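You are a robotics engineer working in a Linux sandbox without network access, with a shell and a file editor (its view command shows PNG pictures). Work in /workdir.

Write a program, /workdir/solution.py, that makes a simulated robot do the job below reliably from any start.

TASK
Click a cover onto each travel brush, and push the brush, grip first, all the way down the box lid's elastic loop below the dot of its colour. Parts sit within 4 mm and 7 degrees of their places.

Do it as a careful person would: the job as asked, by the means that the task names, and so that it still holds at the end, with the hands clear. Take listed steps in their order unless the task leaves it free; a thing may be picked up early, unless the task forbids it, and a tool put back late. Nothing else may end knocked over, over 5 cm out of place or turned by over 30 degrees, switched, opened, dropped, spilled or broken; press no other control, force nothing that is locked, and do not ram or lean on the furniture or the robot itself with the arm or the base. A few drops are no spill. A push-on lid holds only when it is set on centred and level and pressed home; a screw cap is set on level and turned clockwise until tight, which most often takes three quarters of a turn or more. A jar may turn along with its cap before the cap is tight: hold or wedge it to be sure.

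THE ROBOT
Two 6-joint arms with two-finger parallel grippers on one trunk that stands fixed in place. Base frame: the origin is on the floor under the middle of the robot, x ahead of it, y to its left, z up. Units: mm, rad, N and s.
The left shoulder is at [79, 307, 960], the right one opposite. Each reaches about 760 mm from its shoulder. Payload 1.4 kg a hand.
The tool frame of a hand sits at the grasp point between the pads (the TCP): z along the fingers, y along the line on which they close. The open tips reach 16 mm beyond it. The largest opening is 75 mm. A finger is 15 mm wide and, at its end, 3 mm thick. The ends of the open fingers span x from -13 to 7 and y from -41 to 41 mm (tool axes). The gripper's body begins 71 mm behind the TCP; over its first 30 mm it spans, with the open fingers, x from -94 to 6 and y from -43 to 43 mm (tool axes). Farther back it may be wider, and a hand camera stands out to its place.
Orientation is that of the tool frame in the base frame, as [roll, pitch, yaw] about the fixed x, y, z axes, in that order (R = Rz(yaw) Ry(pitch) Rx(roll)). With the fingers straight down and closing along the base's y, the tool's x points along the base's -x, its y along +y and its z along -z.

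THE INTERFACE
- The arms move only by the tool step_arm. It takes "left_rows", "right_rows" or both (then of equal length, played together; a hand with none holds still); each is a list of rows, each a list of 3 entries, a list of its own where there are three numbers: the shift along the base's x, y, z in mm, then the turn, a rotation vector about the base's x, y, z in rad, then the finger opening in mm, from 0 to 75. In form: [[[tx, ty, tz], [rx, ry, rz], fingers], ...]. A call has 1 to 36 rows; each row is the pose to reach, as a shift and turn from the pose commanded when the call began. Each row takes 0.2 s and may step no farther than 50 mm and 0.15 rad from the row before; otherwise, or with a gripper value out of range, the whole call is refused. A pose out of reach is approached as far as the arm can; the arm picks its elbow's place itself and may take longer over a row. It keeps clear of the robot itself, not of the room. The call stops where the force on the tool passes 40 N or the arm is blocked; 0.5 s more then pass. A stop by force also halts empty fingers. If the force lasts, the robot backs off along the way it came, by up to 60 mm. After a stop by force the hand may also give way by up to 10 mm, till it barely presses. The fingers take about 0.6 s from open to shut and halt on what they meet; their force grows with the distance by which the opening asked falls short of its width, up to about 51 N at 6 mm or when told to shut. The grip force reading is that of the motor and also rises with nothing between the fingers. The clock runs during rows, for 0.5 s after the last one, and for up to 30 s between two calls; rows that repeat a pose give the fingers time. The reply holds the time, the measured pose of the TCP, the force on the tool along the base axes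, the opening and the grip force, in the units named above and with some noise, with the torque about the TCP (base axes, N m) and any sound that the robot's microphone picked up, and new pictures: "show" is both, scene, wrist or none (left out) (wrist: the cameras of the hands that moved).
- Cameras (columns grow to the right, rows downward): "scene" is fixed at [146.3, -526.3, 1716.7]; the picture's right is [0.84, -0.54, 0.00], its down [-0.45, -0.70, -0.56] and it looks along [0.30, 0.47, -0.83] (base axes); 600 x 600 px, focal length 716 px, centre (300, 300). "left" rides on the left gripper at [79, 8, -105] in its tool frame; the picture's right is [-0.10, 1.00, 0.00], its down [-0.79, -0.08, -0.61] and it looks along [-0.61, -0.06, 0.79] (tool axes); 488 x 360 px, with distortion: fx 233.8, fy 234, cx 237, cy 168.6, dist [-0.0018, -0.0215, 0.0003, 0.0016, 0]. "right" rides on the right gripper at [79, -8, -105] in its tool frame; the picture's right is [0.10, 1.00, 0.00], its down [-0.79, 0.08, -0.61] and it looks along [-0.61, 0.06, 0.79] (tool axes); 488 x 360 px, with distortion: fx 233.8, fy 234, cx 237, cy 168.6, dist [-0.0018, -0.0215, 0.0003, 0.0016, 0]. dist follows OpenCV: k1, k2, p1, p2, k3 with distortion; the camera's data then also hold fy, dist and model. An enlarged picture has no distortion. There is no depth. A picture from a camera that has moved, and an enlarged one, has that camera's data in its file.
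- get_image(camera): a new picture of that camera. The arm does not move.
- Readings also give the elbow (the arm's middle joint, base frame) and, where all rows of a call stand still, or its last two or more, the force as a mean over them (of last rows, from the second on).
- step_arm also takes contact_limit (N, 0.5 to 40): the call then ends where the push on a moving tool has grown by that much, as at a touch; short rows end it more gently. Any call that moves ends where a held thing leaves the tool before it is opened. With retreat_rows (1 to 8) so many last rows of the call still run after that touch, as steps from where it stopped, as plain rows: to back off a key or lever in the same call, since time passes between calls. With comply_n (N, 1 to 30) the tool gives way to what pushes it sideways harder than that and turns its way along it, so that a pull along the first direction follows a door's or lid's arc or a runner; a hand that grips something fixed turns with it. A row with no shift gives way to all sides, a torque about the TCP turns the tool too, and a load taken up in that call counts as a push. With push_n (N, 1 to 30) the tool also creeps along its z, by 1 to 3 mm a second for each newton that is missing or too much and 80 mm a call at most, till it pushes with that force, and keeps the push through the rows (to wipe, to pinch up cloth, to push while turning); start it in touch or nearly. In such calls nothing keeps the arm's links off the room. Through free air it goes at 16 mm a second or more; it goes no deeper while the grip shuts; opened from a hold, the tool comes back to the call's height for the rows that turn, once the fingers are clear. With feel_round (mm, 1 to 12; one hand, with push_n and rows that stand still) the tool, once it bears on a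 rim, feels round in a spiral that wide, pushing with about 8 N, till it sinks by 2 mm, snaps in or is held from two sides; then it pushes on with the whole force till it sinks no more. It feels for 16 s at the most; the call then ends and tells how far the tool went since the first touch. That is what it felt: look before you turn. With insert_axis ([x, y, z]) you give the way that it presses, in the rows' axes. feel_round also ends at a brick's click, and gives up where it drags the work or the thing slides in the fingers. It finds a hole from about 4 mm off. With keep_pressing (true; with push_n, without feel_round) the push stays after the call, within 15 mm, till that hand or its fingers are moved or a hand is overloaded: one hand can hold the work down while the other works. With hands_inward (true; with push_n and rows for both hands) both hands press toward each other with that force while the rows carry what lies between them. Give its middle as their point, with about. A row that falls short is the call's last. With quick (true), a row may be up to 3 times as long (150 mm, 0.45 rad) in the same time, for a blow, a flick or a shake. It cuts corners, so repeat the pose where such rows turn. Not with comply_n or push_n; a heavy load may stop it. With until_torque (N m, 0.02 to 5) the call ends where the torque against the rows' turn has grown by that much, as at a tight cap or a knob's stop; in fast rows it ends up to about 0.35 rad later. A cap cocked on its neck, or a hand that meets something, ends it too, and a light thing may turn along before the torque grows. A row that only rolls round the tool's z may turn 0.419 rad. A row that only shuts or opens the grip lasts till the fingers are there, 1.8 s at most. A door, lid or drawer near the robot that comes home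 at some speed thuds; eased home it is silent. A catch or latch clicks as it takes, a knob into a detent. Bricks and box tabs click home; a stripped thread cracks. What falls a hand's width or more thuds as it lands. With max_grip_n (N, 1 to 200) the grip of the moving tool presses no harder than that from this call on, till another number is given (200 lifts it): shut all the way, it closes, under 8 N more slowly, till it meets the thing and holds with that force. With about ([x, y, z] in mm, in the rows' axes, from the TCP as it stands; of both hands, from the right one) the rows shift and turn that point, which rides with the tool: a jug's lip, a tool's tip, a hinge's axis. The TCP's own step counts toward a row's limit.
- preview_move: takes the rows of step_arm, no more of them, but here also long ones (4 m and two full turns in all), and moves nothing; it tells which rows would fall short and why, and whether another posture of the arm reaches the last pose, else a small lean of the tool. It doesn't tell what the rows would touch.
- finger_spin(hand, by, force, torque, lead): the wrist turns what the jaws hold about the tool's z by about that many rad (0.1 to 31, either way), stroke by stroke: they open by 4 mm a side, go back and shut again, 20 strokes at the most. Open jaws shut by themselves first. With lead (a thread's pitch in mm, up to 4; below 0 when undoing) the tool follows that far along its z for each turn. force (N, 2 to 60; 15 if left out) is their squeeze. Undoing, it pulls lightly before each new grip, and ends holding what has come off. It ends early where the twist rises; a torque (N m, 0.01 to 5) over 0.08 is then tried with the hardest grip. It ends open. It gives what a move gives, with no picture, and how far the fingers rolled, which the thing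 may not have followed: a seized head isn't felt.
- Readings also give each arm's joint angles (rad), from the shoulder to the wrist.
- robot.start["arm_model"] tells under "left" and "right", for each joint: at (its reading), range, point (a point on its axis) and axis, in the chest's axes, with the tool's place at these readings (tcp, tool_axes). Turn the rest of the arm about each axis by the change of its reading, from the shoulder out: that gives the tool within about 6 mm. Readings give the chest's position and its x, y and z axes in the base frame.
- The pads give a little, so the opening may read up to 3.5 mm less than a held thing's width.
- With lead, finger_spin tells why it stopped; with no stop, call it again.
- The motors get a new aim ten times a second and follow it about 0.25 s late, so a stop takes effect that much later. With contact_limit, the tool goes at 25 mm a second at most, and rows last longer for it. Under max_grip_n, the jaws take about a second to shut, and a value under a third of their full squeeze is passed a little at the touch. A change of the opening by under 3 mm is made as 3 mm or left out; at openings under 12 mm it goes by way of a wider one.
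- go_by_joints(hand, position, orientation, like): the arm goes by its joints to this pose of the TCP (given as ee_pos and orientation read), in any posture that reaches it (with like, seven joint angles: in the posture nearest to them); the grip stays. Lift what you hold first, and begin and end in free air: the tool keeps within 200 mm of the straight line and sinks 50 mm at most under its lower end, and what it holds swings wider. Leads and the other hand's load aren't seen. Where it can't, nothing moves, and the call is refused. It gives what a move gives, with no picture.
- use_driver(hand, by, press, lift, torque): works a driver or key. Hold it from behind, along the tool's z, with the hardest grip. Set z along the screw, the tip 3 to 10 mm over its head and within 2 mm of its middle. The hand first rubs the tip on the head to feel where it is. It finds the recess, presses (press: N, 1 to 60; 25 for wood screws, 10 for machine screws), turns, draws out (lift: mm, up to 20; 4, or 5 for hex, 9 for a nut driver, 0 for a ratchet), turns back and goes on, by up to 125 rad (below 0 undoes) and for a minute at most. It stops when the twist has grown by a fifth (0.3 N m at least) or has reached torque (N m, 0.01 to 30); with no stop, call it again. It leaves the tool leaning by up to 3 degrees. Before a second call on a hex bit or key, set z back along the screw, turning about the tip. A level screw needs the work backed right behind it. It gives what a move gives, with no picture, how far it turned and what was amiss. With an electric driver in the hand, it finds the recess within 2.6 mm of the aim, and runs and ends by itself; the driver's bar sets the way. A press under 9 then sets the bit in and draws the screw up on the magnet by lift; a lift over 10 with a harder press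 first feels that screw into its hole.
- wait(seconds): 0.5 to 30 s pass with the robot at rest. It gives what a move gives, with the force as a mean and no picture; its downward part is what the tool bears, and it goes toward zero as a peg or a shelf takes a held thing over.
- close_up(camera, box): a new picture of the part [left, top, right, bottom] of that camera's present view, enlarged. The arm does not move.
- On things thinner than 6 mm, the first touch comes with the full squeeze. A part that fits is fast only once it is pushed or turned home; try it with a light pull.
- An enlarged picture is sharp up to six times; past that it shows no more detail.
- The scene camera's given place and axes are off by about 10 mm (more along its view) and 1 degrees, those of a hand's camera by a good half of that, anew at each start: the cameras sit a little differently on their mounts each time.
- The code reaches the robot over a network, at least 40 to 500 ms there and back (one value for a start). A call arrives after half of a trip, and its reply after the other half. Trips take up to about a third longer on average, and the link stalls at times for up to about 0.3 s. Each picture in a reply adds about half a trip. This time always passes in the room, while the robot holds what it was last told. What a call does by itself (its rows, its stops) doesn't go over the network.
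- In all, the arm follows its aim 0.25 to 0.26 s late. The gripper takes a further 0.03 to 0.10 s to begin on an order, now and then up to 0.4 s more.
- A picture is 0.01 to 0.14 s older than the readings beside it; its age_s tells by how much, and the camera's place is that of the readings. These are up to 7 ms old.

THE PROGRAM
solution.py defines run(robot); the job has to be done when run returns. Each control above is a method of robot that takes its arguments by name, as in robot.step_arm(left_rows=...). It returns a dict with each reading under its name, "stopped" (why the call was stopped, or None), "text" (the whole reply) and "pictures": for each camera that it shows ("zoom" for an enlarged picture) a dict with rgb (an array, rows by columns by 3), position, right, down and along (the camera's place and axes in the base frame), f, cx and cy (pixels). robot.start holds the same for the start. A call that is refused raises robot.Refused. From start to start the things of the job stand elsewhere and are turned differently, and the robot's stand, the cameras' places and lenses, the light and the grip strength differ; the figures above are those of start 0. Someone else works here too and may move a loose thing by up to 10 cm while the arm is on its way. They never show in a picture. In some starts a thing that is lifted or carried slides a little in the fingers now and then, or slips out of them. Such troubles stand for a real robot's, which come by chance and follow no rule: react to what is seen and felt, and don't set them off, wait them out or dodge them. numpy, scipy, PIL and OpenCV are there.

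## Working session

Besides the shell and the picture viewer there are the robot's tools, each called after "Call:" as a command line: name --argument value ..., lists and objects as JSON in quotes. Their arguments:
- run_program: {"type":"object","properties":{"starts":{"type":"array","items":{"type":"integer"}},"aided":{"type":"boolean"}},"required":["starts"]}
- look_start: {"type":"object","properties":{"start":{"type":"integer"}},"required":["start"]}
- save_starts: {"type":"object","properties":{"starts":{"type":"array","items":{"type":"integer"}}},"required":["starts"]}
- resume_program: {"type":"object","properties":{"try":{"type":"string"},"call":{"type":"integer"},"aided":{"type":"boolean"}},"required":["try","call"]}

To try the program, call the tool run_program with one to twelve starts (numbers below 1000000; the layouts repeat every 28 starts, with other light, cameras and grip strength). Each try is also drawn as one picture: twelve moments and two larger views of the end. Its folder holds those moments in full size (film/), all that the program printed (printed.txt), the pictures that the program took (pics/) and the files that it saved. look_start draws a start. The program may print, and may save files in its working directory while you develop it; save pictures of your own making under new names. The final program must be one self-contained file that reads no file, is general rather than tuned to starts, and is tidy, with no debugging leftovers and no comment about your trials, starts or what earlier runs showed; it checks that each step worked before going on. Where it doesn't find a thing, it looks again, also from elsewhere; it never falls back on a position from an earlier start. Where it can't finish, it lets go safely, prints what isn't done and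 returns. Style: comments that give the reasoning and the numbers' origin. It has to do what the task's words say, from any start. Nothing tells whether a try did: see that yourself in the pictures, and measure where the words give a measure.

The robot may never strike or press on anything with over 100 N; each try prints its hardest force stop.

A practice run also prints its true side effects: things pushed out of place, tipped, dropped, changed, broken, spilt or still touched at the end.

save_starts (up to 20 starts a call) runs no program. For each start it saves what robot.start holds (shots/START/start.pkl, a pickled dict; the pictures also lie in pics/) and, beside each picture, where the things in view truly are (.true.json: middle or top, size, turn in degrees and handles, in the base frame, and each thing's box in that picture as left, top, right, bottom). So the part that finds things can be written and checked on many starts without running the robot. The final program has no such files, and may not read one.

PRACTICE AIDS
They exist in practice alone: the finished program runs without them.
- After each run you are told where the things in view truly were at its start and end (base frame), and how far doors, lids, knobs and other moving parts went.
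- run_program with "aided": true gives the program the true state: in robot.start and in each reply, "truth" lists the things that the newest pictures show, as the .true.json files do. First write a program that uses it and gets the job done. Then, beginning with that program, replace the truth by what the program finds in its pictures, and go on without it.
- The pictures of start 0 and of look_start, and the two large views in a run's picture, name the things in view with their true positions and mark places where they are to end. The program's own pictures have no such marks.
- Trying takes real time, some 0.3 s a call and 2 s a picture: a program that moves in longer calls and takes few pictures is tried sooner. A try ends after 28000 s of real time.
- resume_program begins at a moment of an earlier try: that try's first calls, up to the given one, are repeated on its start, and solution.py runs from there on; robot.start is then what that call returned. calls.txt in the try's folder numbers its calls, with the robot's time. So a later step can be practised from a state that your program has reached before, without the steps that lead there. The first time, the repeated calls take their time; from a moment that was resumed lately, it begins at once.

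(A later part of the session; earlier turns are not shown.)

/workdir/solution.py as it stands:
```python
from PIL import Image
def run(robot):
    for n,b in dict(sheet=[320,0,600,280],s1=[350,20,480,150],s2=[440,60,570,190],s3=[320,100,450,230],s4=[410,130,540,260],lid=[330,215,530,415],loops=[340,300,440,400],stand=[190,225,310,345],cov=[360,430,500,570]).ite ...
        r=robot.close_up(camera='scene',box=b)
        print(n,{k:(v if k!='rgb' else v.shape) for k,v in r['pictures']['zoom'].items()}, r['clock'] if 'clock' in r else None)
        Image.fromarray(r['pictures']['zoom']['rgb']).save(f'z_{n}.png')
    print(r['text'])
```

View /tmp/m.png

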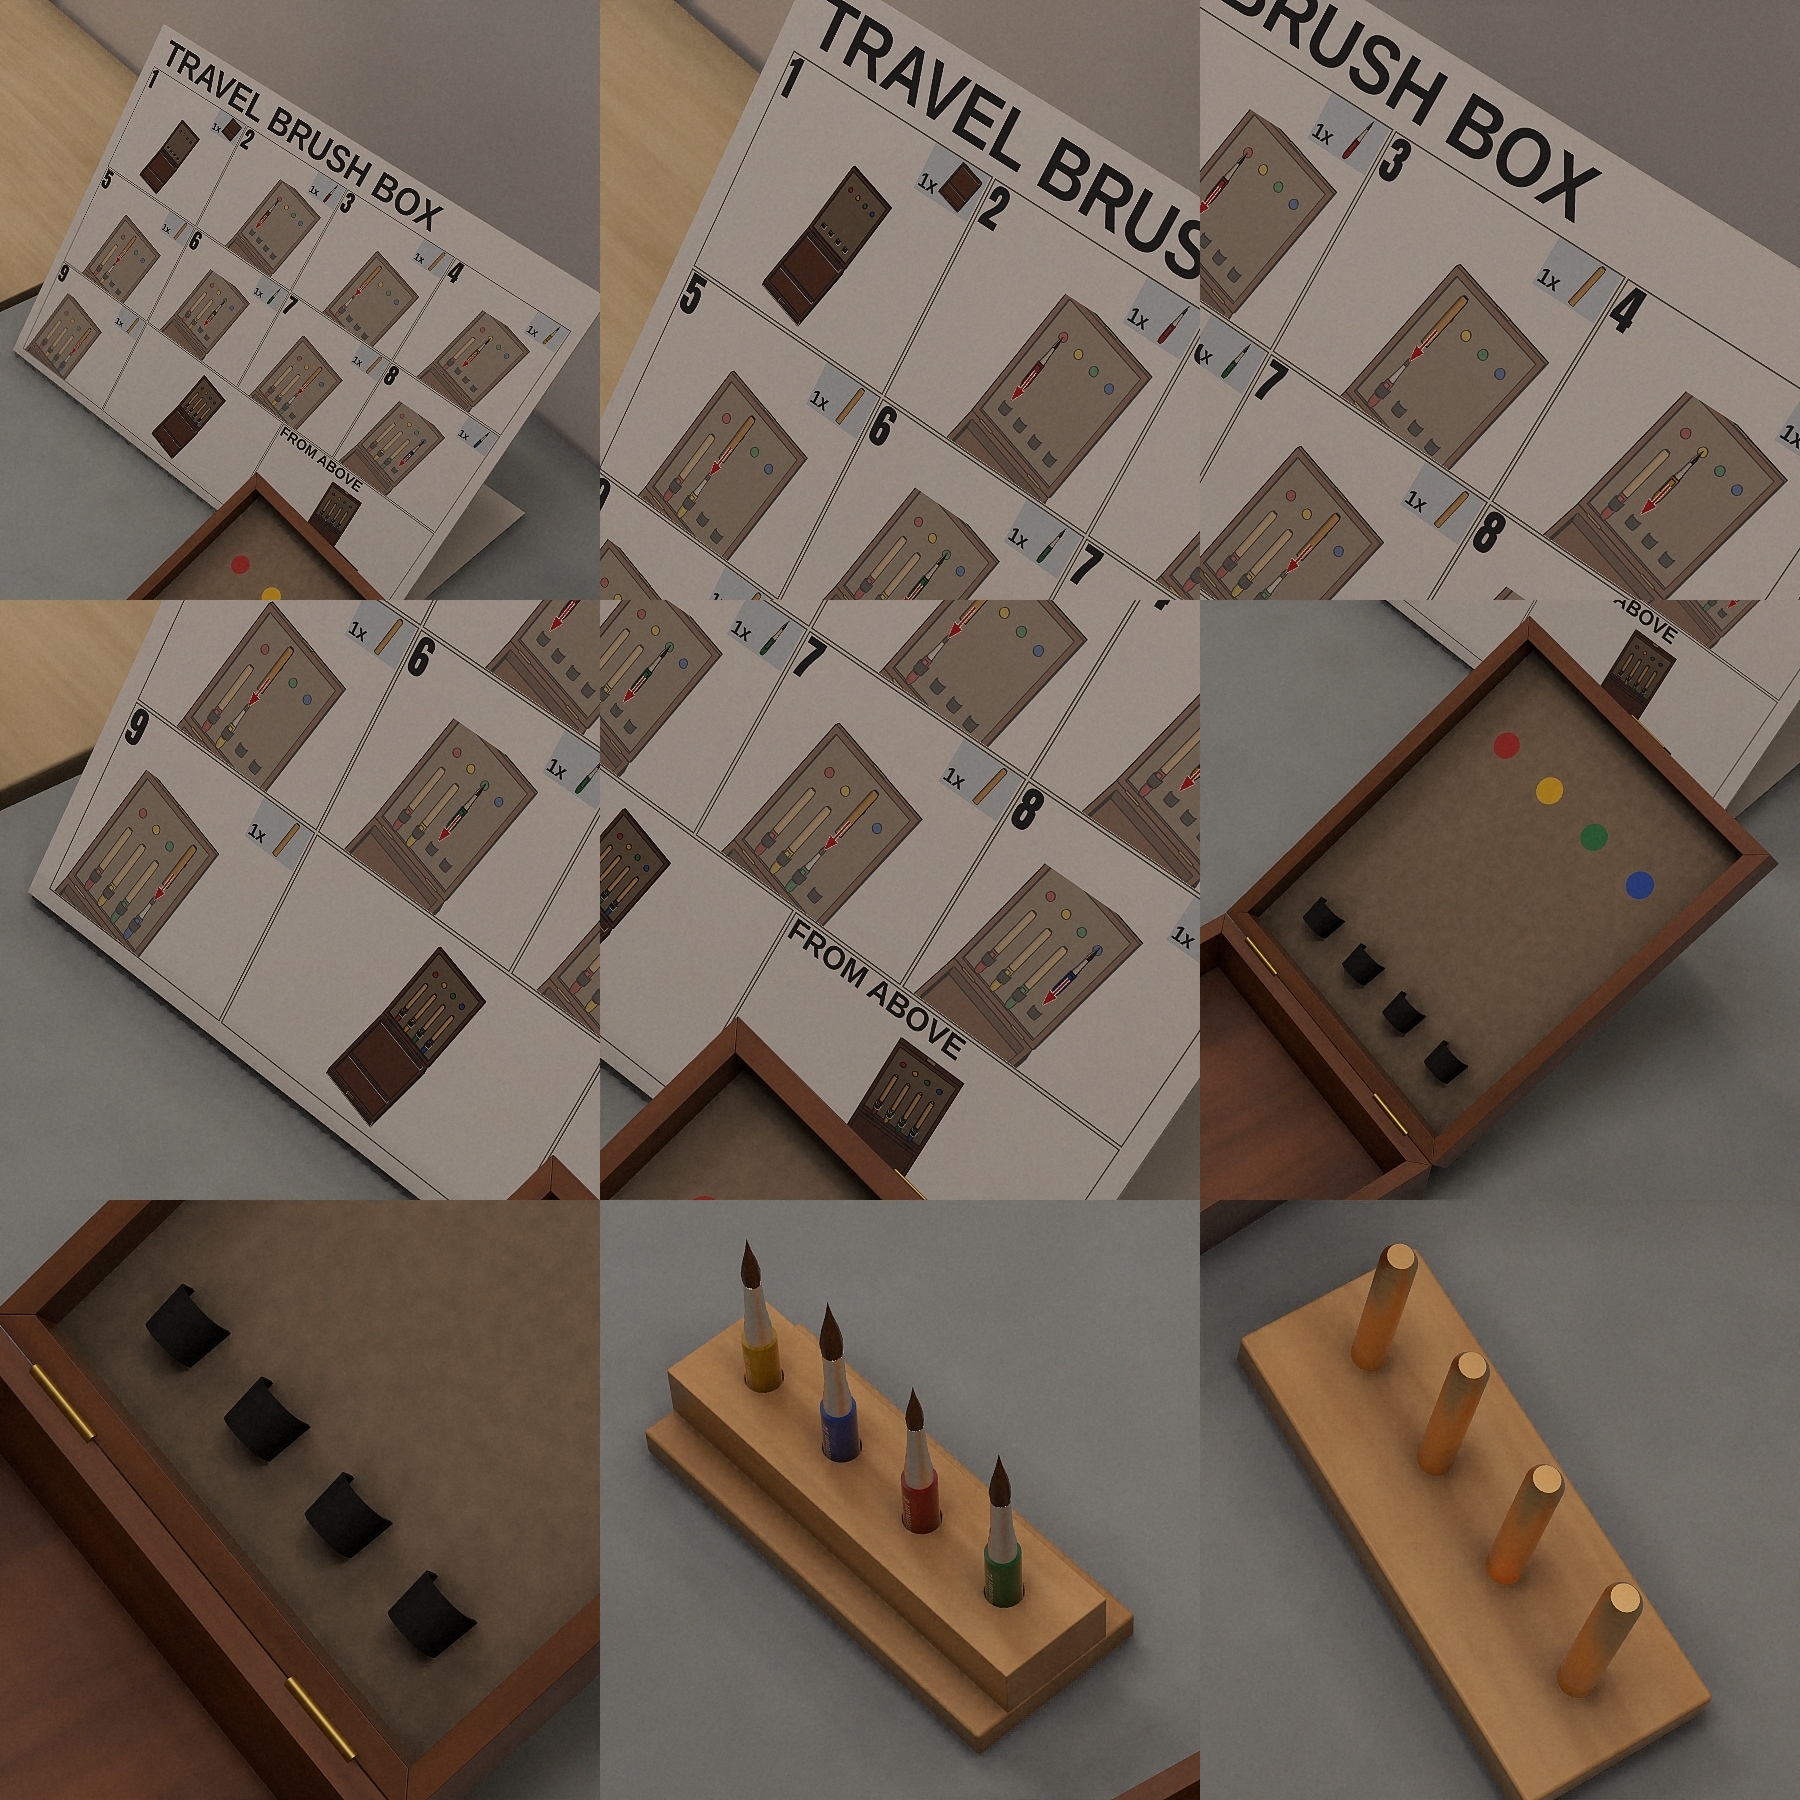

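```bash
mkdir -p /workdir/dev; cd /workdir; cat > dev/kin.py <<'E'
import numpy as np, pickle
from scipy.spatial.transform import Rotation as Rot
from scipy.optimize import least_squares
def rv(v): return Rot.from_rotvec(v).as_matrix()
class Model:
    def __init__(s,start,hand):
        m=start['arm_model'][hand]
        s.at=np.array(m['at']); s.rng=np.array(m['range']); s.pt=np.array(m['point'])+np.array(start['chest position']); s.ax=np.array(m['axis'])
        s.tcp=np.array(m['tcp'])+np.array(start['chest position']); s.R=np.array(m['tool_axes']).T
        s.idx=[0,1,3,4,5,6]
    def fk(s,q,all=False):
        R=np.eye(3); t=np.zeros(3); P=[];A=[]
        for i in s.idx:
            P.append(R@s.pt[i]+t); A.append(R@s.ax[i])
            Ri=rv(s.ax[i]/np.linalg.norm(s.ax[i])*(q[i]-s.at[i]))
            t=t+R@(s.pt[i]-Ri@s.pt[i]); R=R@Ri
        if all: return R@s.tcp+t,R@s.R,np.array(P),np.array(A)
        return R@s.tcp+t,R@s.R
    def ik(s,p,R,q0=None):
        q=(s.at if q0 is None else q0).copy()
        for it in range(60):
            pp,RR,P,A=s.fk(q,True)
            e=np.r_[p-pp,200*Rot.from_matrix(R@RR.T).as_rotvec()]
            if np.abs(e).max()<.05: break
            J=np.r_[np.cross(A,pp-P).T,200*A.T]
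            dq=np.linalg.solve(J.T@J+np.eye(6)*100,J.T@e)
            dq*=min(1,.4/np.abs(dq).max())
            q[s.idx]+=dq
            q=np.clip(q,s.rng[:,0],s.rng[:,1])
        return q,np.linalg.norm(e)
def tool(theta,yaw=0,roll=0):
    R0=np.diag([-1.,1,-1])
    return rv([0,0,np.radians(yaw)])@rv([0,-np.radians(theta),0])@R0@rv([0,0,np.radians(roll)])
E
cat > /tmp/a.py <<'E'
import sys; sys.path.insert(0,'/workdir/dev')
from kin import *
np.set_printoptions(precision=2,suppress=True,linewidth=200)
for s in range(28):
    d=pickle.load(open(f'shots/{s}/start.pkl','rb'))
    print(s,d['chest position'],d['left_ee_pos'],d['right_ee_pos'],d['pictures']['scene']['position'],d['pictures']['scene']['f'],d['pictures']['left']['f'],d['pictures']['left']['rgb'].shape)
st=pickle.load(open('shots/0/start.pkl','rb'))
M=Model(st,'right')
print(tool(35))
for th in (0,20,35,45,55,70,90):
  for z in (820,870,950):
    ok=[r for r in range(100,800,5) if M.ik(np.array([60+r,-300,z]),tool(th))[1]<1]
    print(th,z,ok[0],ok[-1])
E
python3 /tmp/a.py
```

```text
0 [-0.2, 0.2, 960.1] [296.8, 402.2, 959.7] [212.5, -512.8, 1000.6] [ 146.3 -526.3 1716.7] 716.0 233.8 (360, 488, 3)
1 [-0.1, 0.0, 960.0] [306.6, 380.4, 995.0] [336.8, -289.5, 1004.7] [ 114.4  441.6 1607.6] 533.4 233.8 (360, 488, 3)
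2 [-0.1, 0.1, 960.0] [303.5, 134.2, 1013.3] [307.5, -126.7, 1006.4] [ 110.6  734.7 1465.4] 517.1 233.8 (360, 488, 3)
3 [0.0, -0.0, 959.8] [322.5, 86.9, 964.9] [313.5, -131.6, 967.6] [ 331.4  689.4 1527.7] 506.1 233.8 (360, 488, 3)
4 [-0.1, -0.2, 959.9] [308.8, 125.1, 962.2] [270.8, -455.2, 1015.7] [-382.6  729.1 1545.6] 711.1 233.8 (360, 488, 3)
5 [-0.3, -0.1, 960.1] [260.0, 464.5, 1010.6] [319.9, -97.9, 962.5] [  63.6 -609.9 1866.8] 824.2 233.8 (360, 488, 3)
6 [0.0, -0.1, 960.0] [253.4, 93.6, 1007.9] [263.8, -80.3, 1002.8] [ 257.  -713.3 1378.6] 686.0 233.8 (360, 488, 3)
7 [-0.3, -0.0, 960.0] [270.6, -7.3, 965.8] [360.1, -284.3, 962.1] [ 443.4  662.9 1410.9] 539.1 233.8 (360, 488, 3)
8 [0.2, 0.1, 959.9] [287.5, 422.7, 960.0] [231.6, -499.6, 999.4] [  25.5  615.3 1974.5] 804.9 233.8 (360, 488, 3)
9 [0.1, -0.1, 959.9] [310.3, 127.9, 992.7] [307.7, -125.9, 992.7] [ 126.4  858.9 1828.1] 783.9 233.8 (360, 488, 3)
10 [-0.0, -0.1, 960.0] [287.3, 176.2, 1005.6] [286.5, -418.9, 960.2] [-338.1 -702.1 1781.6] 824.2 233.8 (360, 488, 3)
11 [0.1, -0.2, 960.0] [275.1, 11.1, 963.2] [281.0, -276.4, 961.6] [ 270.3 1116.6 1118.2] 824.2 233.8 (360, 488, 3)
12 [-0.1, -0.0, 960.1] [283.6, 421.0, 960.7] [230.3, -494.6, 960.3] [ 324.3 -664.5 1647.6] 709.5 233.8 (360, 488, 3)
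13 [0.1, 0.1, 960.0] [313.1, 109.9, 964.2] [313.0, -132.2, 968.1] [-327.4  723.9 1618. ] 704.7 233.8 (360, 488, 3)
14 [-0.0, 0.1, 960.0] [273.8, 448.1, 1020.0] [251.9, -475.4, 958.5] [ 151.1  483.6 1669.5] 522.2 233.8 (360, 488, 3)
15 [-0.1, -0.1, 959.9] [344.4, 196.3, 962.4] [254.0, -88.5, 996.3] [ 278.5 -613.9 1522.9] 717.1 233.8 (360, 488, 3)
16 [-0.1, -0.1, 960.0] [319.9, 87.8, 965.6] [286.3, -168.3, 1008.9] [-652.1 1528.4 1949.5] 824.2 233.8 (360, 488, 3)
17 [0.0, 0.1, 960.1] [275.4, 18.5, 964.0] [326.0, -224.1, 961.2] [  31.9  -72.8 1794. ] 681.2 233.8 (360, 488, 3)
18 [-0.1, -0.1, 959.8] [324.5, 89.0, 963.4] [374.5, -198.7, 963.0] [ 386.9  493.5 1670.9] 546.6 233.8 (360, 488, 3)
19 [-0.1, 0.1, 960.0] [341.1, 202.6, 961.7] [257.5, -91.7, 997.3] [   6.9 1348.8 1870.7] 824.2 233.8 (360, 488, 3)
20 [0.1, 0.1, 959.9] [274.4, 20.6, 964.3] [335.0, -212.0, 961.9] [-391.3  660.5 2214.6] 824.2 233.8 (360, 488, 3)
21 [-0.0, 0.0, 959.9] [248.6, 106.3, 1017.6] [314.5, -114.9, 961.8] [-467.   818.7 2050. ] 824.2 233.8 (360, 488, 3)
22 [0.0, 0.0, 960.2] [272.9, 443.3, 960.3] [310.2, -127.7, 961.7] [ 392.1  672.8 1531.1] 544.9 233.8 (360, 488, 3)
23 [-0.1, 0.1, 960.1] [260.2, 476.4, 1007.6] [320.1, -92.5, 963.2] [ 422.  -632.  1436.2] 602.3 233.8 (360, 488, 3)
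24 [-0.1, 0.0, 960.1] [255.2, 467.7, 960.5] [266.4, -451.1, 1022.9] [ 129.4   -8.6 1809.5] 438.4 233.8 (360, 488, 3)
25 [0.0, -0.0, 960.0] [255.8, 466.7, 959.1] [267.3, -457.6, 959.9] [ 262.9 -616.2 1625. ] 759.7 233.8 (360, 488, 3)
26 [-0.1, -0.0, 959.9] [257.2, 464.8, 956.7] [268.1, -457.4, 959.0] [-229.3 -703.4 1762.1] 824.2 233.8 (360, 488, 3)
27 [-0.1, 0.0, 960.1] [284.3, 428.6, 960.1] [235.8, -494.1, 960.5] [ 484.8  731.2 1563.3] 599.9 233.8 (360, 488, 3)
[[-0.82  0.    0.57]
 [ 0.    1.    0.  ]
 [-0.57  0.   -0.82]]
0 820 100 480
0 870 100 465
0 950 100 415
20 820 100 565
20 870 100 555
20 950 100 520
35 820 100 630
35 870 100 620
35 950 100 590
45 820 220 670
45 870 130 660
45 950 100 635
55 820 270 705
55 870 170 700
55 950 110 680
70 820 335 745
70 870 310 745
70 950 140 735
90 820 550 765
90 870 505 775
90 950 340 775
```

```bash
cd /workdir; cat > dev/base0.py <<'E'
import numpy as np, pickle, time
from PIL import Image
from scipy.spatial.transform import Rotation as Rot
np.set_printoptions(precision=2,suppress=True,linewidth=200)
def rv(v): return Rot.from_rotvec(v).as_matrix()
def logR(R): return Rot.from_matrix(R).as_rotvec()
def tool(theta,yaw=0,roll=0):
    return rv([0,0,np.radians(yaw)])@rv([0,-np.radians(theta),0])@np.diag([-1.,1,-1])@rv([0,0,np.radians(roll)])
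class B:
    def __init__(s,robot):
        s.r=robot; s.last=robot.start; s.gap={h:(75 if robot.start[h+'_finger_gap']>70 else 0) for h in ('left','right')}; s.n=0
    def pose(s,h): return np.array(s.last[h+'_ee_pos']),Rot.from_euler('xyz',s.last[h+'_orientation']).as_matrix()
    def step(s,**k):
        s.last=s.r.step_arm(**k)
        if s.last['stopped']: print('STOP',s.last['stopped'])
        return s.last
    def rel(s,h,d=(0,0,0),w=(0,0,0),gap=None,mm=30,rad=.1,hold=0,**k):
        d=np.array(d,float); w=np.array(w,float)
        if gap is not None: s.gap[h]=gap
        n=int(min(36-hold,max(1,np.ceil(np.linalg.norm(d)/mm),np.ceil(np.linalg.norm(w)/rad))))
        rows=[[(d*t).tolist(),(w*t).tolist(),s.gap[h]] for t in [(i+1)/n for i in range(n)]+[1]*hold]
        return s.step(**{h+'_rows':rows},**k)
    def go(s,h,p,R,it=1,**k):
        for i in range(it):
            p0,R0=s.pose(h)
            s.rel(h,np.array(p)-p0,logR(R@R0.T),**k)
            p0,R0=s.pose(h)
            print(h,'err',p0-p,np.degrees(logR(R0@R.T)),'F',s.last[h+'_contact_force'],'t',s.last['clock'])
    def save(s,name,pic):
        Image.fromarray(pic['rgb']).save(name+'.png'); pickle.dump((pic,{k:v for k,v in s.last.items() if k!='pictures'}),open(name+'.pkl','wb'))
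    def pic(s,cam,name):
        r=s.r.get_image(camera=cam); s.save(name,r['pictures'][cam]); s.truth=r.get('truth'); return r['pictures'][cam]
    def zoom(s,cam,box,name):
        r=s.r.close_up(camera=cam,box=[float(x) for x in box]); s.save(name,r['pictures']['zoom']); s.truth=r.get('truth'); return r['pictures']['zoom']
    def szoom(s,P,size,name):
        c=s.r.start['pictures']['scene']; d=np.array(P)-c['position']; z=d@c['along']
        u=c['cx']+c['f']*(d@c['right'])/z; v=c['cy']+c['f']*(d@c['down'])/z; h=size/2*c['f']/z
        u=np.clip(u,h,600-h); v=np.clip(v,h,600-h)
        return s.zoom('scene',[u-h,v-h,u+h,v+h],name)
E
cat > dev/mont.py <<'E'
import sys,glob
from PIL import Image,ImageDraw
# mont.py out cols cell files...
out,cols,cell=sys.argv[1],int(sys.argv[2]),int(sys.argv[3]); fs=sys.argv[4:]
ims=[Image.open(f).convert('RGB') for f in fs]
ims=[i.resize((cell,int(i.height*cell/i.width)),Image.LANCZOS) for i in ims]
rows=[ims[i:i+cols] for i in range(0,len(ims),cols)]
H=sum(max(i.height for i in r) for r in rows)
W=Image.new('RGB',(cols*cell,H)); y=0;k=0
for r in rows:
    for j,i in enumerate(r):
        W.paste(i,(j*cell,y)); ImageDraw.Draw(W).text((j*cell+3,y+3),'/'.join(fs[k].split('/')[-2:])[:-4],fill=(255,255,0)); k+=1
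    y+=max(i.height for i in r)
W.save(out)
E
cat dev/base0.py - > solution.py <<'E'
def run(robot):
    b=B(robot)
    b.go('right',[420,-352,900],tool(55,-5),it=3)
    b.pic('right','r1'); 
    b.go('left',[410,95,890],tool(55,-20),it=3)
    b.pic('left','l1'); print(b.last['text'])
    b.go('right',[445,-372,840],tool(55,-5),it=3)
    b.go('left',[435,130,830],tool(55,-20),it=3)
    b.pic('right','r2'); b.pic('left','l2')
    z=b.zoom('right',[150,60,330,240],'r2z'); print(z['rgb'].shape,z['f'])
    z=b.zoom('left',[180,80,300,260],'l2z'); print(z['rgb'].shape,z['f'])
    b.pic('scene','s2')
    b.szoom([430,130,850],250,'s2z')
    for ax in range(3):
        for d in (1,1,1,1,1,1,-1,-1,-1,-1,-1,-1,-1,-1):
            p0,R0=b.pose('right'); v=np.zeros(3); v[ax]=d
            b.rel('right',v); p1,R1=b.pose('right'); print(ax,d,p1-p0,np.degrees(logR(R1@R0.T)),b.last['right_contact_force'])
    b.go('right',[420,-352,960],tool(55,-5))
    b.go('left',[400,150,960],tool(55,-20))
    b.go('right',[560,-140,900],tool(50,0),it=2)
    b.pic('right','r3')
    b.go('right',[600,-140,860],tool(50,0),it=2)
    b.pic('right','r4')
    b.zoom('right',[150,20,330,200],'r4z')
    b.go('right',[400,-140,960],tool(50,0))
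    b.go('right',[400,-60,960],tool(90,70),gap=0)
    b.go('left',[400,20,960],tool(60,-70),gap=75)
    b.pic('right','r5'); b.pic('left','l5'); b.pic('scene','s5')
    b.szoom([380,-100,960],300,'s5z')
E
```

```text
(no output)
```

Call:
run_program --starts '[0]' --aided true

```text
start 0: the program ran to its end; ended at 80 s after 78 calls; force stops 0; side effects: none; picture: runs/004_start0/film.png
truly, at the start (base frame, mm): walnut sketch box middle [440.0, -140.0, 760.0], turned -90.0 degrees; red travel brush middle [471.0, 75.0, 798.0], turned -80.0 degrees; yellow travel brush middle [456.0, 154.0, 799.0], turned -80.0 degrees; green travel brush middle [478.0, 36.0, 800.0], turned -80.0 degrees; blue travel brush middle [463.0, 114.0, 801.0], turned -80.0 degrees; brass travel cover middle [488.0, -292.0, 798.0], turned -95.0 degrees; brass travel cover middle [485.0, -332.0, 798.0], turned -95.0 degrees; brass travel cover middle [481.0, -372.0, 798.0], turned -95.0 degrees; brass travel cover middle [477.0, -412.0, 798.0], turned -95.0 degrees; label middle [666.0, 445.0, 815.0], turned -90.0 degrees; drilled brush stand middle [467.0, 95.0, 757.0], turned -80.0 degrees; cover peg block middle [483.0, -352.0, 759.0], turned -95.0 degrees; teal mailer right front ear middle [527.0, 690.0, 741.0], turned to -0.0 degrees (shut 90.0, open 0.0); teal mailer right inner wall middle [610.0, 623.0, 741.0], turned to 0.0 degrees (shut 90.0, open 0.0)
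truly, at the end (base frame, mm): walnut sketch box middle [440.0, -140.0, 760.0], turned -90.0 degrees; red travel brush middle [471.0, 75.0, 798.0], turned -80.0 degrees; yellow travel brush middle [456.0, 154.0, 799.0], turned -80.0 degrees; green travel brush middle [478.0, 36.0, 800.0], turned -80.0 degrees; blue travel brush middle [463.0, 114.0, 801.0], turned -80.0 degrees; brass travel cover middle [488.0, -292.0, 798.0], turned -95.0 degrees; brass travel cover middle [485.0, -332.0, 798.0], turned -95.0 degrees; brass travel cover middle [481.0, -372.0, 798.0], turned -95.0 degrees; brass travel cover middle [477.0, -412.0, 798.0], turned -95.0 degrees; drilled brush stand middle [467.0, 95.0, 757.0], turned -80.0 degrees; red brush loop middle [582.0, -89.0, 795.0], slid to -0.0 (shut 0.0, open 3.0); yellow brush loop middle [582.0, -123.0, 795.0], slid to -0.0 (shut 0.0, open 3.0); green brush loop middle [582.0, -157.0, 795.0], slid to -0.0 (shut 0.0, open 3.0); blue brush loop middle [582.0, -191.0, 795.0], slid to -0.0 (shut 0.0, open 3.0); walnut box lid middle [647.0, -140.0, 832.0], turned to 145.0 degrees (shut 0.0, open 145.0); cover peg block middle [483.0, -352.0, 759.0], turned -95.0 degrees
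truly, parts that move: teal mailer right front ear turns from 90 (shut) to 0 (open) degrees: -0 at the start, -0 to -0 on the way, -0 at the end; teal mailer right inner wall turns from 90 (shut) to 0 (open) degrees: 0 at the start, 0 to 0 on the way, 0 at the end; blue brush loop slides from 0 (shut) to 3 (open) mm: -0 at the start, -0 to -0 on the way, -0 at the end; green brush loop slides from 0 (shut) to 3 (open) mm: -0 at the start, -0 to -0 on the way, -0 at the end; yellow brush loop slides from 0 (shut) to 3 (open) mm: -0 at the start, -0 to -0 on the way, -0 at the end; walnut box lid turns from 0 (shut) to 145 (open) degrees: 145 at the start, 145 to 145 on the way, 145 at the end; red brush loop slides from 0 (shut) to 3 (open) mm: -0 at the start, -0 to -0 on the way, -0 at the end
 0.  ] [-2.9, 2.1, 1.7]
0 1 [0. 0. 0.] [0. 0. 0.] [-3.4, 1.1, 1.7]
0 -1 [0. 0. 0.] [0. 0. 0.] [-3.3, 0.7, 2.0]
0 -1 [ 0.   0.  -0.1] [0. 0. 0.] [-1.8, 1.4, 1.9]
0 -1 [-0.1 -0.1  0. ] [0. 0. 0.] [-2.7, 0.8, 1.5]
0 -1 [0.2 0.  0.2] [0. 0. 0.] [-1.0, 1.4, 1.4]
0 -1 [0.  0.  0.1] [0. 0. 0.] [-1.0, 1.2, 1.6]
0 -1 [ 0.1 -0.1  0.1] [-0.07 -0.11  0.02] [0.4, 1.1, 2.2]
0 -1 [0. 0. 0.] [0. 0. 0.] [-0.3, 1.5, 0.7]
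0 -1 [0.  0.  0.1] [0. 0. 0.] [0.3, -0.1, 0.2]
1 1 [0.1 0.1 0.1] [0. 0. 0.] [0.6, 0.8, 0.7]
1 1 [0.1 0.1 0. ] [0. 0. 0.] [1.7, 0.3, 0.2]
1 1 [ 0.1  0.5 -0.1] [0. 0. 0.] [1.6, 0.1, -0.1]
1 1 [0.  0.6 0.1] [-0.    0.    0.11] [0.5, 0.0, 1.1]
1 1 [0.1 0.4 0.1] [-0.01 -0.11  0.11] [1.6, -0.2, 1.4]
1 1 [0.2 0.5 0. ] [0. 0. 0.] [1.1, -1.6, 0.7]
1 -1 [ 0.  -0.2  0. ] [0. 0. 0.] [1.5, -0.6, 0.3]
1 -1 [-0.1 -0.5 -0.1] [0. 0. 0.] [1.4, -0.8, -0.2]
1 -1 [-0.2 -0.6  0.1] [ 0.03 -0.   -0.07] [1.3, -0.2, 0.2]
1 -1 [ 0.2 -0.8  0.3] [-0.07 -0.05 -0.21] [1.6, 0.1, 0.9]
1 -1 [0. 0. 0.] [0. 0. 0.] [1.6, 0.1, 0.0]
1 -1 [-0.1 -0.3  0. ] [0. 0. 0.] [1.5, 1.2, 0.9]
1 -1 [ 0.  -0.4  0. ] [0. 0. 0.] [1.8, 0.4, 0.3]
1 -1 [-0.4 -1.5  0.3] [0. 0. 0.] [1.5, 2.0, 0.8]
2 1 [0.  0.1 0. ] [0. 0. 0.] [1.1, 0.5, 0.9]
2 1 [0. 0. 0.] [0. 0. 0.] [1.4, 0.8, -0.7]
2 1 [0.  0.  0.1] [0. 0. 0.] [1.1, 0.2, -0.6]
2 1 [-0.1 -0.5  0. ] [0. 0. 0.] [2.0, 1.3, -0.7]
2 1 [0.  0.  0.1] [0. 0. 0.] [2.0, 0.0, -1.3]
2 1 [0.  0.1 0. ] [0. 0. 0.] [1.6, 0.8, -2.7]
2 -1 [0. 0. 0.] [0. 0. 0.] [1.2, 0.8, -2.4]
2 -1 [ 0.  -0.1  0. ] [0. 0. 0.] [2.8, 0.8, -2.0]
2 -1 [ 0.   0.  -0.1] [0. 0. 0.] [0.6, 1.1, -1.3]
2 -1 [0. 0. 0.] [0. 0. 0.] [0.5, 1.1, -0.3]
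2 -1 [ 0.   0.1 -0.1] [0. 0. 0.] [0.9, 0.4, 0.6]
2 -1 [ 0.  -0.1  0. ] [0. 0. 0.] [1.8, 0.8, 1.0]
2 -1 [0.2 0.  0.1] [-0.04 -0.11 -0.05] [1.7, 1.6, 1.3]
2 -1 [ 0.6 -0.5  0.4] [-0.02 -0.23  0.  ] [0.6, 1.4, 1.8]
right err [ 4.7 -3.3 -4.1] [-0.47 -1.98  1.77] F [0.6, -1.0, -2.6] t 61.4
left err [ 5.3 -4.6  1.3] [-0.95 -1.98 -0.52] F [-0.4, -1.0, -2.0] t 63.1
right err [ 3.6  3.  18.9] [ 0.73 -2.43  0.6 ] F [-5.3, -1.9, 0.1] t 65.7
right err [-0.2  0.4 -2.8] [-0.39  0.49  0.03] F [-3.2, -3.2, -0.7] t 66.6
right err [-11.3  -2.8  -8.3] [-1.35  2.9  -1.44] F [-5.6, -2.0, -0.9] t 68.2
right err [ 3.4 -0.1  3. ] [ 0.3  -0.83 -1.03] F [-4.2, -1.6, 1.5] t 69.1
right err [17.1  7.8  3.7] [ 1.89 -2.48  2.67] F [4.4, 0.5, 1.6] t 72.4
right err [-12.   -8.2 -13.2] [-2.16  3.37 -3.93] F [-2.9, 0.0, 2.0] t 75.9
left err [ 6.1  7.9 10.5] [-0.5  -1.23  3.05] F [-4.2, 2.0, -0.7] t 78.5
```

```bash
cd /workdir/runs/004_start0; head -32 printed.txt; python3 ../../dev/mont.py /tmp/m.png 3 600 r1.png l1.png r2.png l2.png r3.png r4.png r2z.png l2z.png r4z.png r5.png l5.png s5z.png
```

```text
right err [-8.   3.3 -3.3] [0.31 2.67 2.15] F [-0.7, -1.2, 1.9] t 2.7
right err [ 8.8 -2.6  8.9] [-0.41 -2.5  -0.63] F [-1.4, -0.9, 2.4] t 3.6
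right err [ 7.5 -3.1  7.2] [-0.3  -2.56 -1.3 ] F [0.1, 0.0, 2.5] t 4.6
left err [-4.8 -0.2  1.2] [ 0.55  1.81 -1.23] F [1.6, 0.1, 2.2] t 8.2
left err [ 4.8 -0.7  4.7] [-0.52 -1.28  0.24] F [0.9, 0.6, 2.3] t 9.1
left err [ 5.7 -1.5  5.8] [-0.82 -1.84  0.38] F [1.0, 0.8, 1.5] t 10.1
clock: 10.1
left_ee_pos: [415.7, 93.5, 895.8]
left_orientation: [-3.137, 0.995, 2.803]
left_contact_force: [1.0, 0.8, 1.5]
left_wrist_torque: [0.05, 0.03, -0.05]
left_finger_gap: 74.9
left_gripper_force: 0.1
left_joint angles: [0.595, 0.079, 0.0, 2.414, -0.332, 1.78, 0.141]
left_elbow: [94.0, 277.0, 1222.8]
right_ee_pos: [427.5, -355.0, 907.1]
right_orientation: [-3.14, 1.005, 3.033]
right_contact_force: [-0.3, 0.0, 1.8]
right_wrist_torque: [-0.01, -0.05, 0.02]
right_finger_gap: 74.9
right_gripper_force: 0.0
right_joint angles: [-0.166, -0.119, 0.0, 2.562, -0.307, 1.524, -0.031]
right_elbow: [49.1, -298.1, 1221.9]
left joints allow a turn about the tool's z of: [2.269, -1.92]
chest position: [-0.2, 0.2, 960.1]
chest axes: [[1.0, 0.0, 0.0], [0.0, 1.0, 0.0], [0.0, 0.0, 1.0]]
right err [-12.9   3.1 -12.5] [ 0.37  3.18 -1.32] F [-1.0, 1.0, 2.6] t 12.0
right err [-6.5  1.8 -6.5] [ 0.31  1.35 -0.04] F [-1.5, 1.5, 1.2] t 12.9
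right err [1.5 0.5 0.6] [-0.02 -0.41  0.24] F [-2.5, 1.8, 1.6] t 13.8
left err [ -7.2   5.  -10.8] [1.37 2.31 2.12] F [-0.2, -0.6, 2.1] t 15.2
left err [ 0.5 -1.6 -1.6] [-0.31 -0.32 -0.47] F [0.9, -0.9, 1.3] t 16.1
left err [ 0.4 -2.2 -1.3] [-0.19 -0.36 -0.85] F [-0.5, -1.4, 0.6] t 17.1
```

View /tmp/m.png

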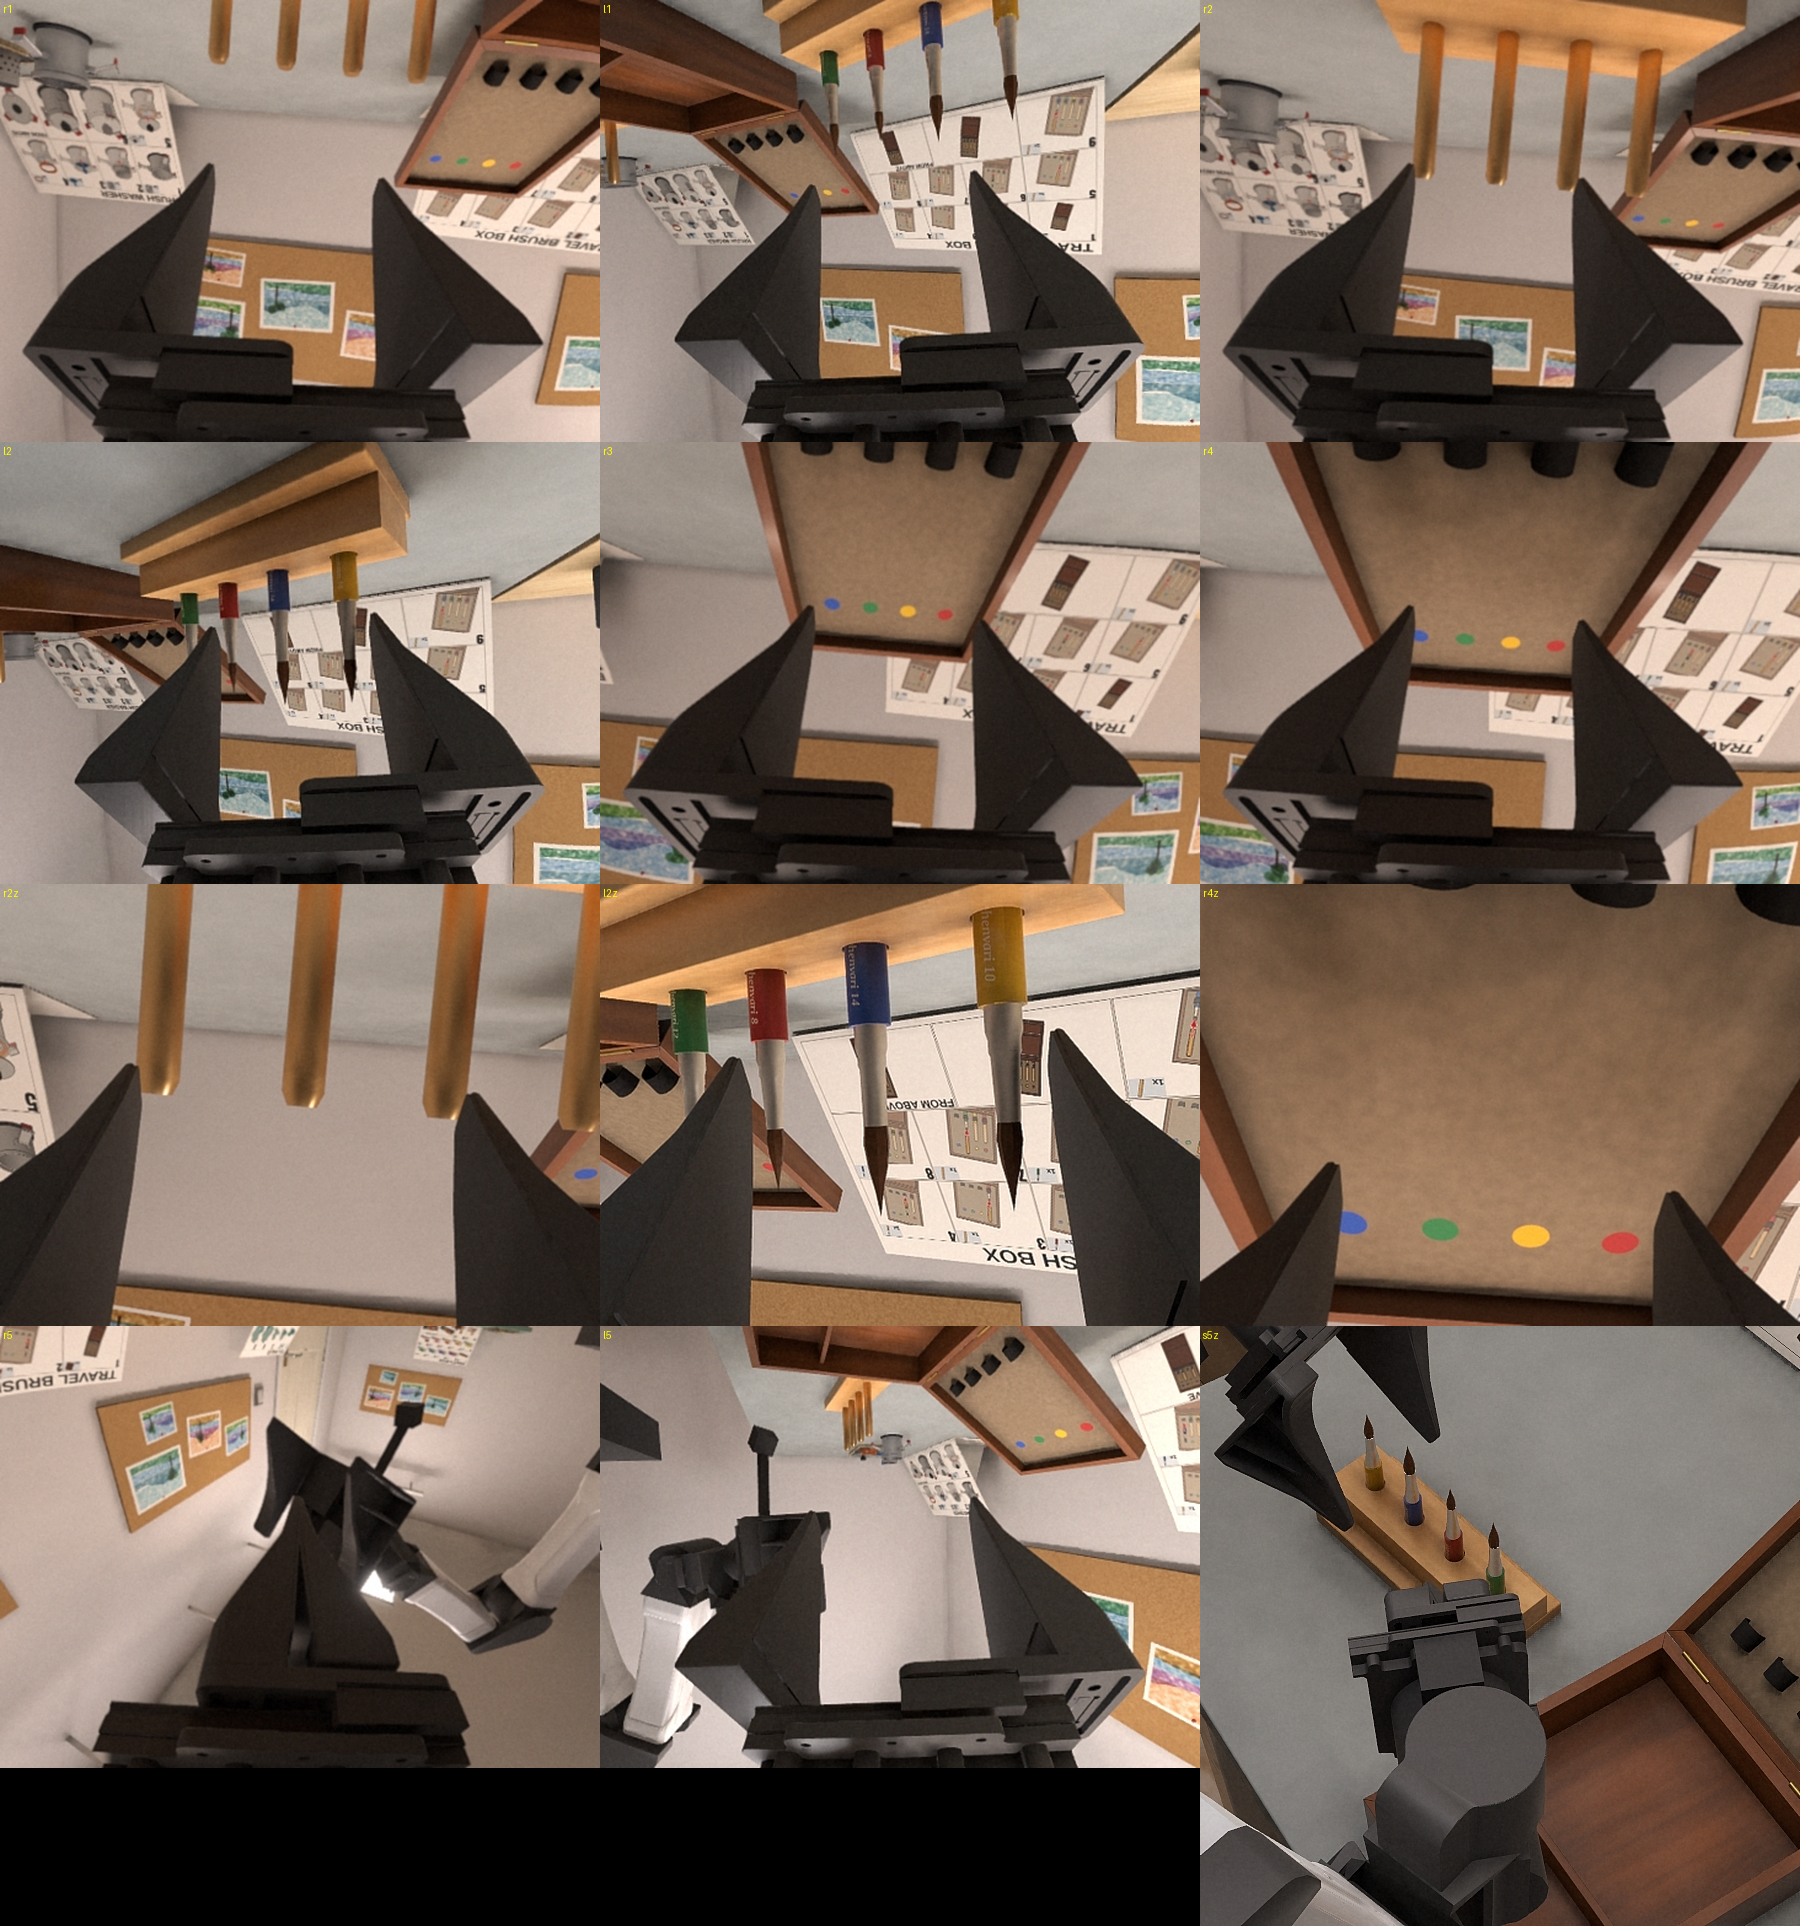

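```bash
cd /workdir; (cat dev/base0.py; sed -n '/^class Model/,/^def tool/p' dev/kin.py | head -n -1; cat <<'E'
def run(robot):
    b=B(robot); H=('left','right')
    M={h:Model(robot.start,h) for h in H}
    cmd={h:b.pose(h) for h in H}
    print(robot.preview_move(right_rows=[[[0,0,0],[0,0,0],75],[[900,0,0],[0,0,0],75]])['text'])
    log=[]
    def goto(T,tag,mm=30,rad=.1,hold=0):
        d={h:T[h][0]-cmd[h][0] for h in H}; w={h:logR(T[h][1]@cmd[h][1].T) for h in H}
        n=int(max(1,max(np.ceil(np.linalg.norm(d[h])/mm) for h in H),max(np.ceil(np.linalg.norm(w[h])/rad) for h in H)))
        r=b.step(**{h+'_rows':[[(d[h]*t).tolist(),(w[h]*t).tolist(),75] for t in [(i+1)/n for i in range(n)]+[1]*hold] for h in H})
        cmd.update(T)
        log.append((tag,dict(cmd),{k:v for k,v in r.items() if k not in('pictures','text','truth')}))
    for pi,(x,y,z,th,yaw) in enumerate([(400,300,980,55,0),(400,80,1000,55,50),(600,150,1000,55,10)]):
        T={'left':(np.array([x,y,z]),tool(th,-yaw)),'right':(np.array([x,-y,z]),tool(th,yaw))}
        goto(T,(pi,'go'))
        q0={h:M[h].ik(*T[h])[0] for h in H}
        sc=np.array([1,1,0,1,2,2,2])*.003
        seq=list(range(1,15))+list(range(13,-15,-1))+list(range(-13,15))
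        for k in seq:
            goto({h:M[h].fk(q0[h]+k*sc) for h in H},(pi,'fine'))
        for k in (-14,14,-10,10,-20,20,-8,8,-12,-13,-15,-18,12,13,15,18,0):
            goto({h:M[h].fk(q0[h]+k*sc) for h in H},(pi,'jump'))
            goto(dict(cmd),(pi,'hold'))
    pickle.dump((log,{k:v for k,v in robot.start.items() if k!='pictures'}),open('log.pkl','wb'))
E
) > solution.py
```

```text
(no output)
```

Call:
run_program --starts '[0,12]'

```text
start 0: the program ran to its end; ended at 331 s after 316 calls; force stops 0; side effects: none; picture: runs/005_start0/film.png
truly, at the start (base frame, mm): walnut sketch box middle [440.0, -140.0, 760.0], turned -90.0 degrees; red travel brush middle [471.0, 75.0, 798.0], turned -80.0 degrees; yellow travel brush middle [456.0, 154.0, 799.0], turned -80.0 degrees; green travel brush middle [478.0, 36.0, 800.0], turned -80.0 degrees; blue travel brush middle [463.0, 114.0, 801.0], turned -80.0 degrees; brass travel cover middle [488.0, -292.0, 798.0], turned -95.0 degrees; brass travel cover middle [485.0, -332.0, 798.0], turned -95.0 degrees; brass travel cover middle [481.0, -372.0, 798.0], turned -95.0 degrees; brass travel cover middle [477.0, -412.0, 798.0], turned -95.0 degrees; label middle [666.0, 445.0, 815.0], turned -90.0 degrees; drilled brush stand middle [467.0, 95.0, 757.0], turned -80.0 degrees; cover peg block middle [483.0, -352.0, 759.0], turned -95.0 degrees; teal mailer right front ear middle [527.0, 690.0, 741.0], turned to -0.0 degrees (shut 90.0, open 0.0); teal mailer right inner wall middle [610.0, 623.0, 741.0], turned to 0.0 degrees (shut 90.0, open 0.0)
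truly, at the end (base frame, mm): walnut sketch box middle [440.0, -140.0, 760.0], turned -90.0 degrees; red travel brush middle [471.0, 75.0, 798.0], turned -80.0 degrees; yellow travel brush middle [456.0, 154.0, 799.0], turned -80.0 degrees; green travel brush middle [478.0, 36.0, 800.0], turned -80.0 degrees; blue travel brush middle [463.0, 114.0, 801.0], turned -80.0 degrees; brass travel cover middle [488.0, -292.0, 798.0], turned -95.0 degrees; brass travel cover middle [485.0, -332.0, 798.0], turned -95.0 degrees; brass travel cover middle [481.0, -372.0, 798.0], turned -95.0 degrees; brass travel cover middle [477.0, -412.0, 798.0], turned -95.0 degrees; walnut box lid middle [647.0, -140.0, 832.0], turned to 145.0 degrees (shut 0.0, open 145.0); green brush loop middle [582.0, -157.0, 795.0], slid to -0.0 (shut 0.0, open 3.0); yellow brush loop middle [582.0, -123.0, 795.0], slid to -0.0 (shut 0.0, open 3.0); blue brush loop middle [582.0, -191.0, 795.0], slid to -0.0 (shut 0.0, open 3.0); red brush loop middle [582.0, -89.0, 795.0], slid to -0.0 (shut 0.0, open 3.0); drilled brush stand middle [467.0, 95.0, 757.0], turned -80.0 degrees; travel brush leaflet middle [877.0, 80.0, 873.0], turned -81.0 degrees
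truly, parts that move: teal mailer right front ear turns from 90 (shut) to 0 (open) degrees: -0 at the start, -0 to -0 on the way, -0 at the end; teal mailer right inner wall turns from 90 (shut) to 0 (open) degrees: 0 at the start, 0 to 0 on the way, 0 at the end; blue brush loop slides from 0 (shut) to 3 (open) mm: -0 at the start, -0 to -0 on the way, -0 at the end; green brush loop slides from 0 (shut) to 3 (open) mm: -0 at the start, -0 to -0 on the way, -0 at the end; yellow brush loop slides from 0 (shut) to 3 (open) mm: -0 at the start, -0 to -0 on the way, -0 at the end; walnut box lid turns from 0 (shut) to 145 (open) degrees: 145 at the start, 145 to 145 on the way, 145 at the end; red brush loop slides from 0 (shut) to 3 (open) mm: -0 at the start, -0 to -0 on the way, -0 at the end
right hand would fall short: row 2 (row 2: joint 4 at its end (1 is at the shoulder); short by 764.0 mm and 0.0 rad; no clear posture reaches the last pose from here)

start 12: the program ran to its end; ended at 352 s after 316 calls; force stops 0; side effects: none; picture: runs/005_start12/film.png
truly, at the start (base frame, mm): walnut sketch box middle [440.0, -90.0, 760.0], turned -90.0 degrees; red travel brush middle [486.0, 119.0, 798.0], turned -95.0 degrees; yellow travel brush middle [493.0, 199.0, 799.0], turned -95.0 degrees; green travel brush middle [483.0, 79.0, 800.0], turned -95.0 degrees; blue travel brush middle [489.0, 159.0, 801.0], turned -95.0 degrees; brass travel cover middle [487.0, -255.0, 798.0], turned -95.0 degrees; brass travel cover middle [483.0, -295.0, 798.0], turned -95.0 degrees; brass travel cover middle [480.0, -335.0, 798.0], turned -95.0 degrees; brass travel cover middle [477.0, -375.0, 798.0], turned -95.0 degrees; cover peg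 block middle [482.0, -315.0, 759.0], turned -95.0 degrees; drilled brush stand middle [488.0, 139.0, 757.0], turned -95.0 degrees; label middle [666.0, 495.0, 815.0], turned -90.0 degrees
truly, at the end (base frame, mm): walnut sketch box middle [440.0, -90.0, 760.0], turned -90.0 degrees; red travel brush middle [486.0, 119.0, 798.0], turned -95.0 degrees; yellow travel brush middle [493.0, 199.0, 799.0], turned -95.0 degrees; green travel brush middle [483.0, 79.0, 800.0], turned -95.0 degrees; blue travel brush middle [489.0, 159.0, 801.0], turned -95.0 degrees; brass travel cover middle [487.0, -255.0, 798.0], turned -95.0 degrees; brass travel cover middle [483.0, -295.0, 798.0], turned -95.0 degrees; brass travel cover middle [480.0, -335.0, 798.0], turned -95.0 degrees; brass travel cover middle [477.0, -375.0, 798.0], turned -95.0 degrees; walnut box lid middle [647.0, -90.0, 832.0], turned to 145.0 degrees (shut 0.0, open 145.0); blue brush loop middle [582.0, -141.0, 795.0], slid to -0.0 (shut 0.0, open 3.0); green brush loop middle [582.0, -107.0, 795.0], slid to -0.0 (shut 0.0, open 3.0); yellow brush loop middle [582.0, -73.0, 795.0], slid to -0.0 (shut 0.0, open 3.0); red brush loop middle [582.0, -39.0, 795.0], slid to -0.0 (shut 0.0, open 3.0); drilled brush stand middle [488.0, 139.0, 757.0], turned -95.0 degrees; cover peg block middle [482.0, -315.0, 759.0], turned -95.0 degrees
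truly, parts that move: blue brush loop slides from 0 (shut) to 3 (open) mm: -0 at the start, -0 to -0 on the way, -0 at the end; green brush loop slides from 0 (shut) to 3 (open) mm: -0 at the start, -0 to -0 on the way, -0 at the end; yellow brush loop slides from 0 (shut) to 3 (open) mm: -0 at the start, -0 to -0 on the way, -0 at the end; walnut box lid turns from 0 (shut) to 145 (open) degrees: 145 at the start, 145 to 145 on the way, 145 at the end; red brush loop slides from 0 (shut) to 3 (open) mm: -0 at the start, -0 to -0 on the way, -0 at the end
right hand would fall short: row 2 (row 2: joint 4 at its end (1 is at the shoulder); short by 717.0 mm and 0.0 rad; no clear posture reaches the last pose from here)
```

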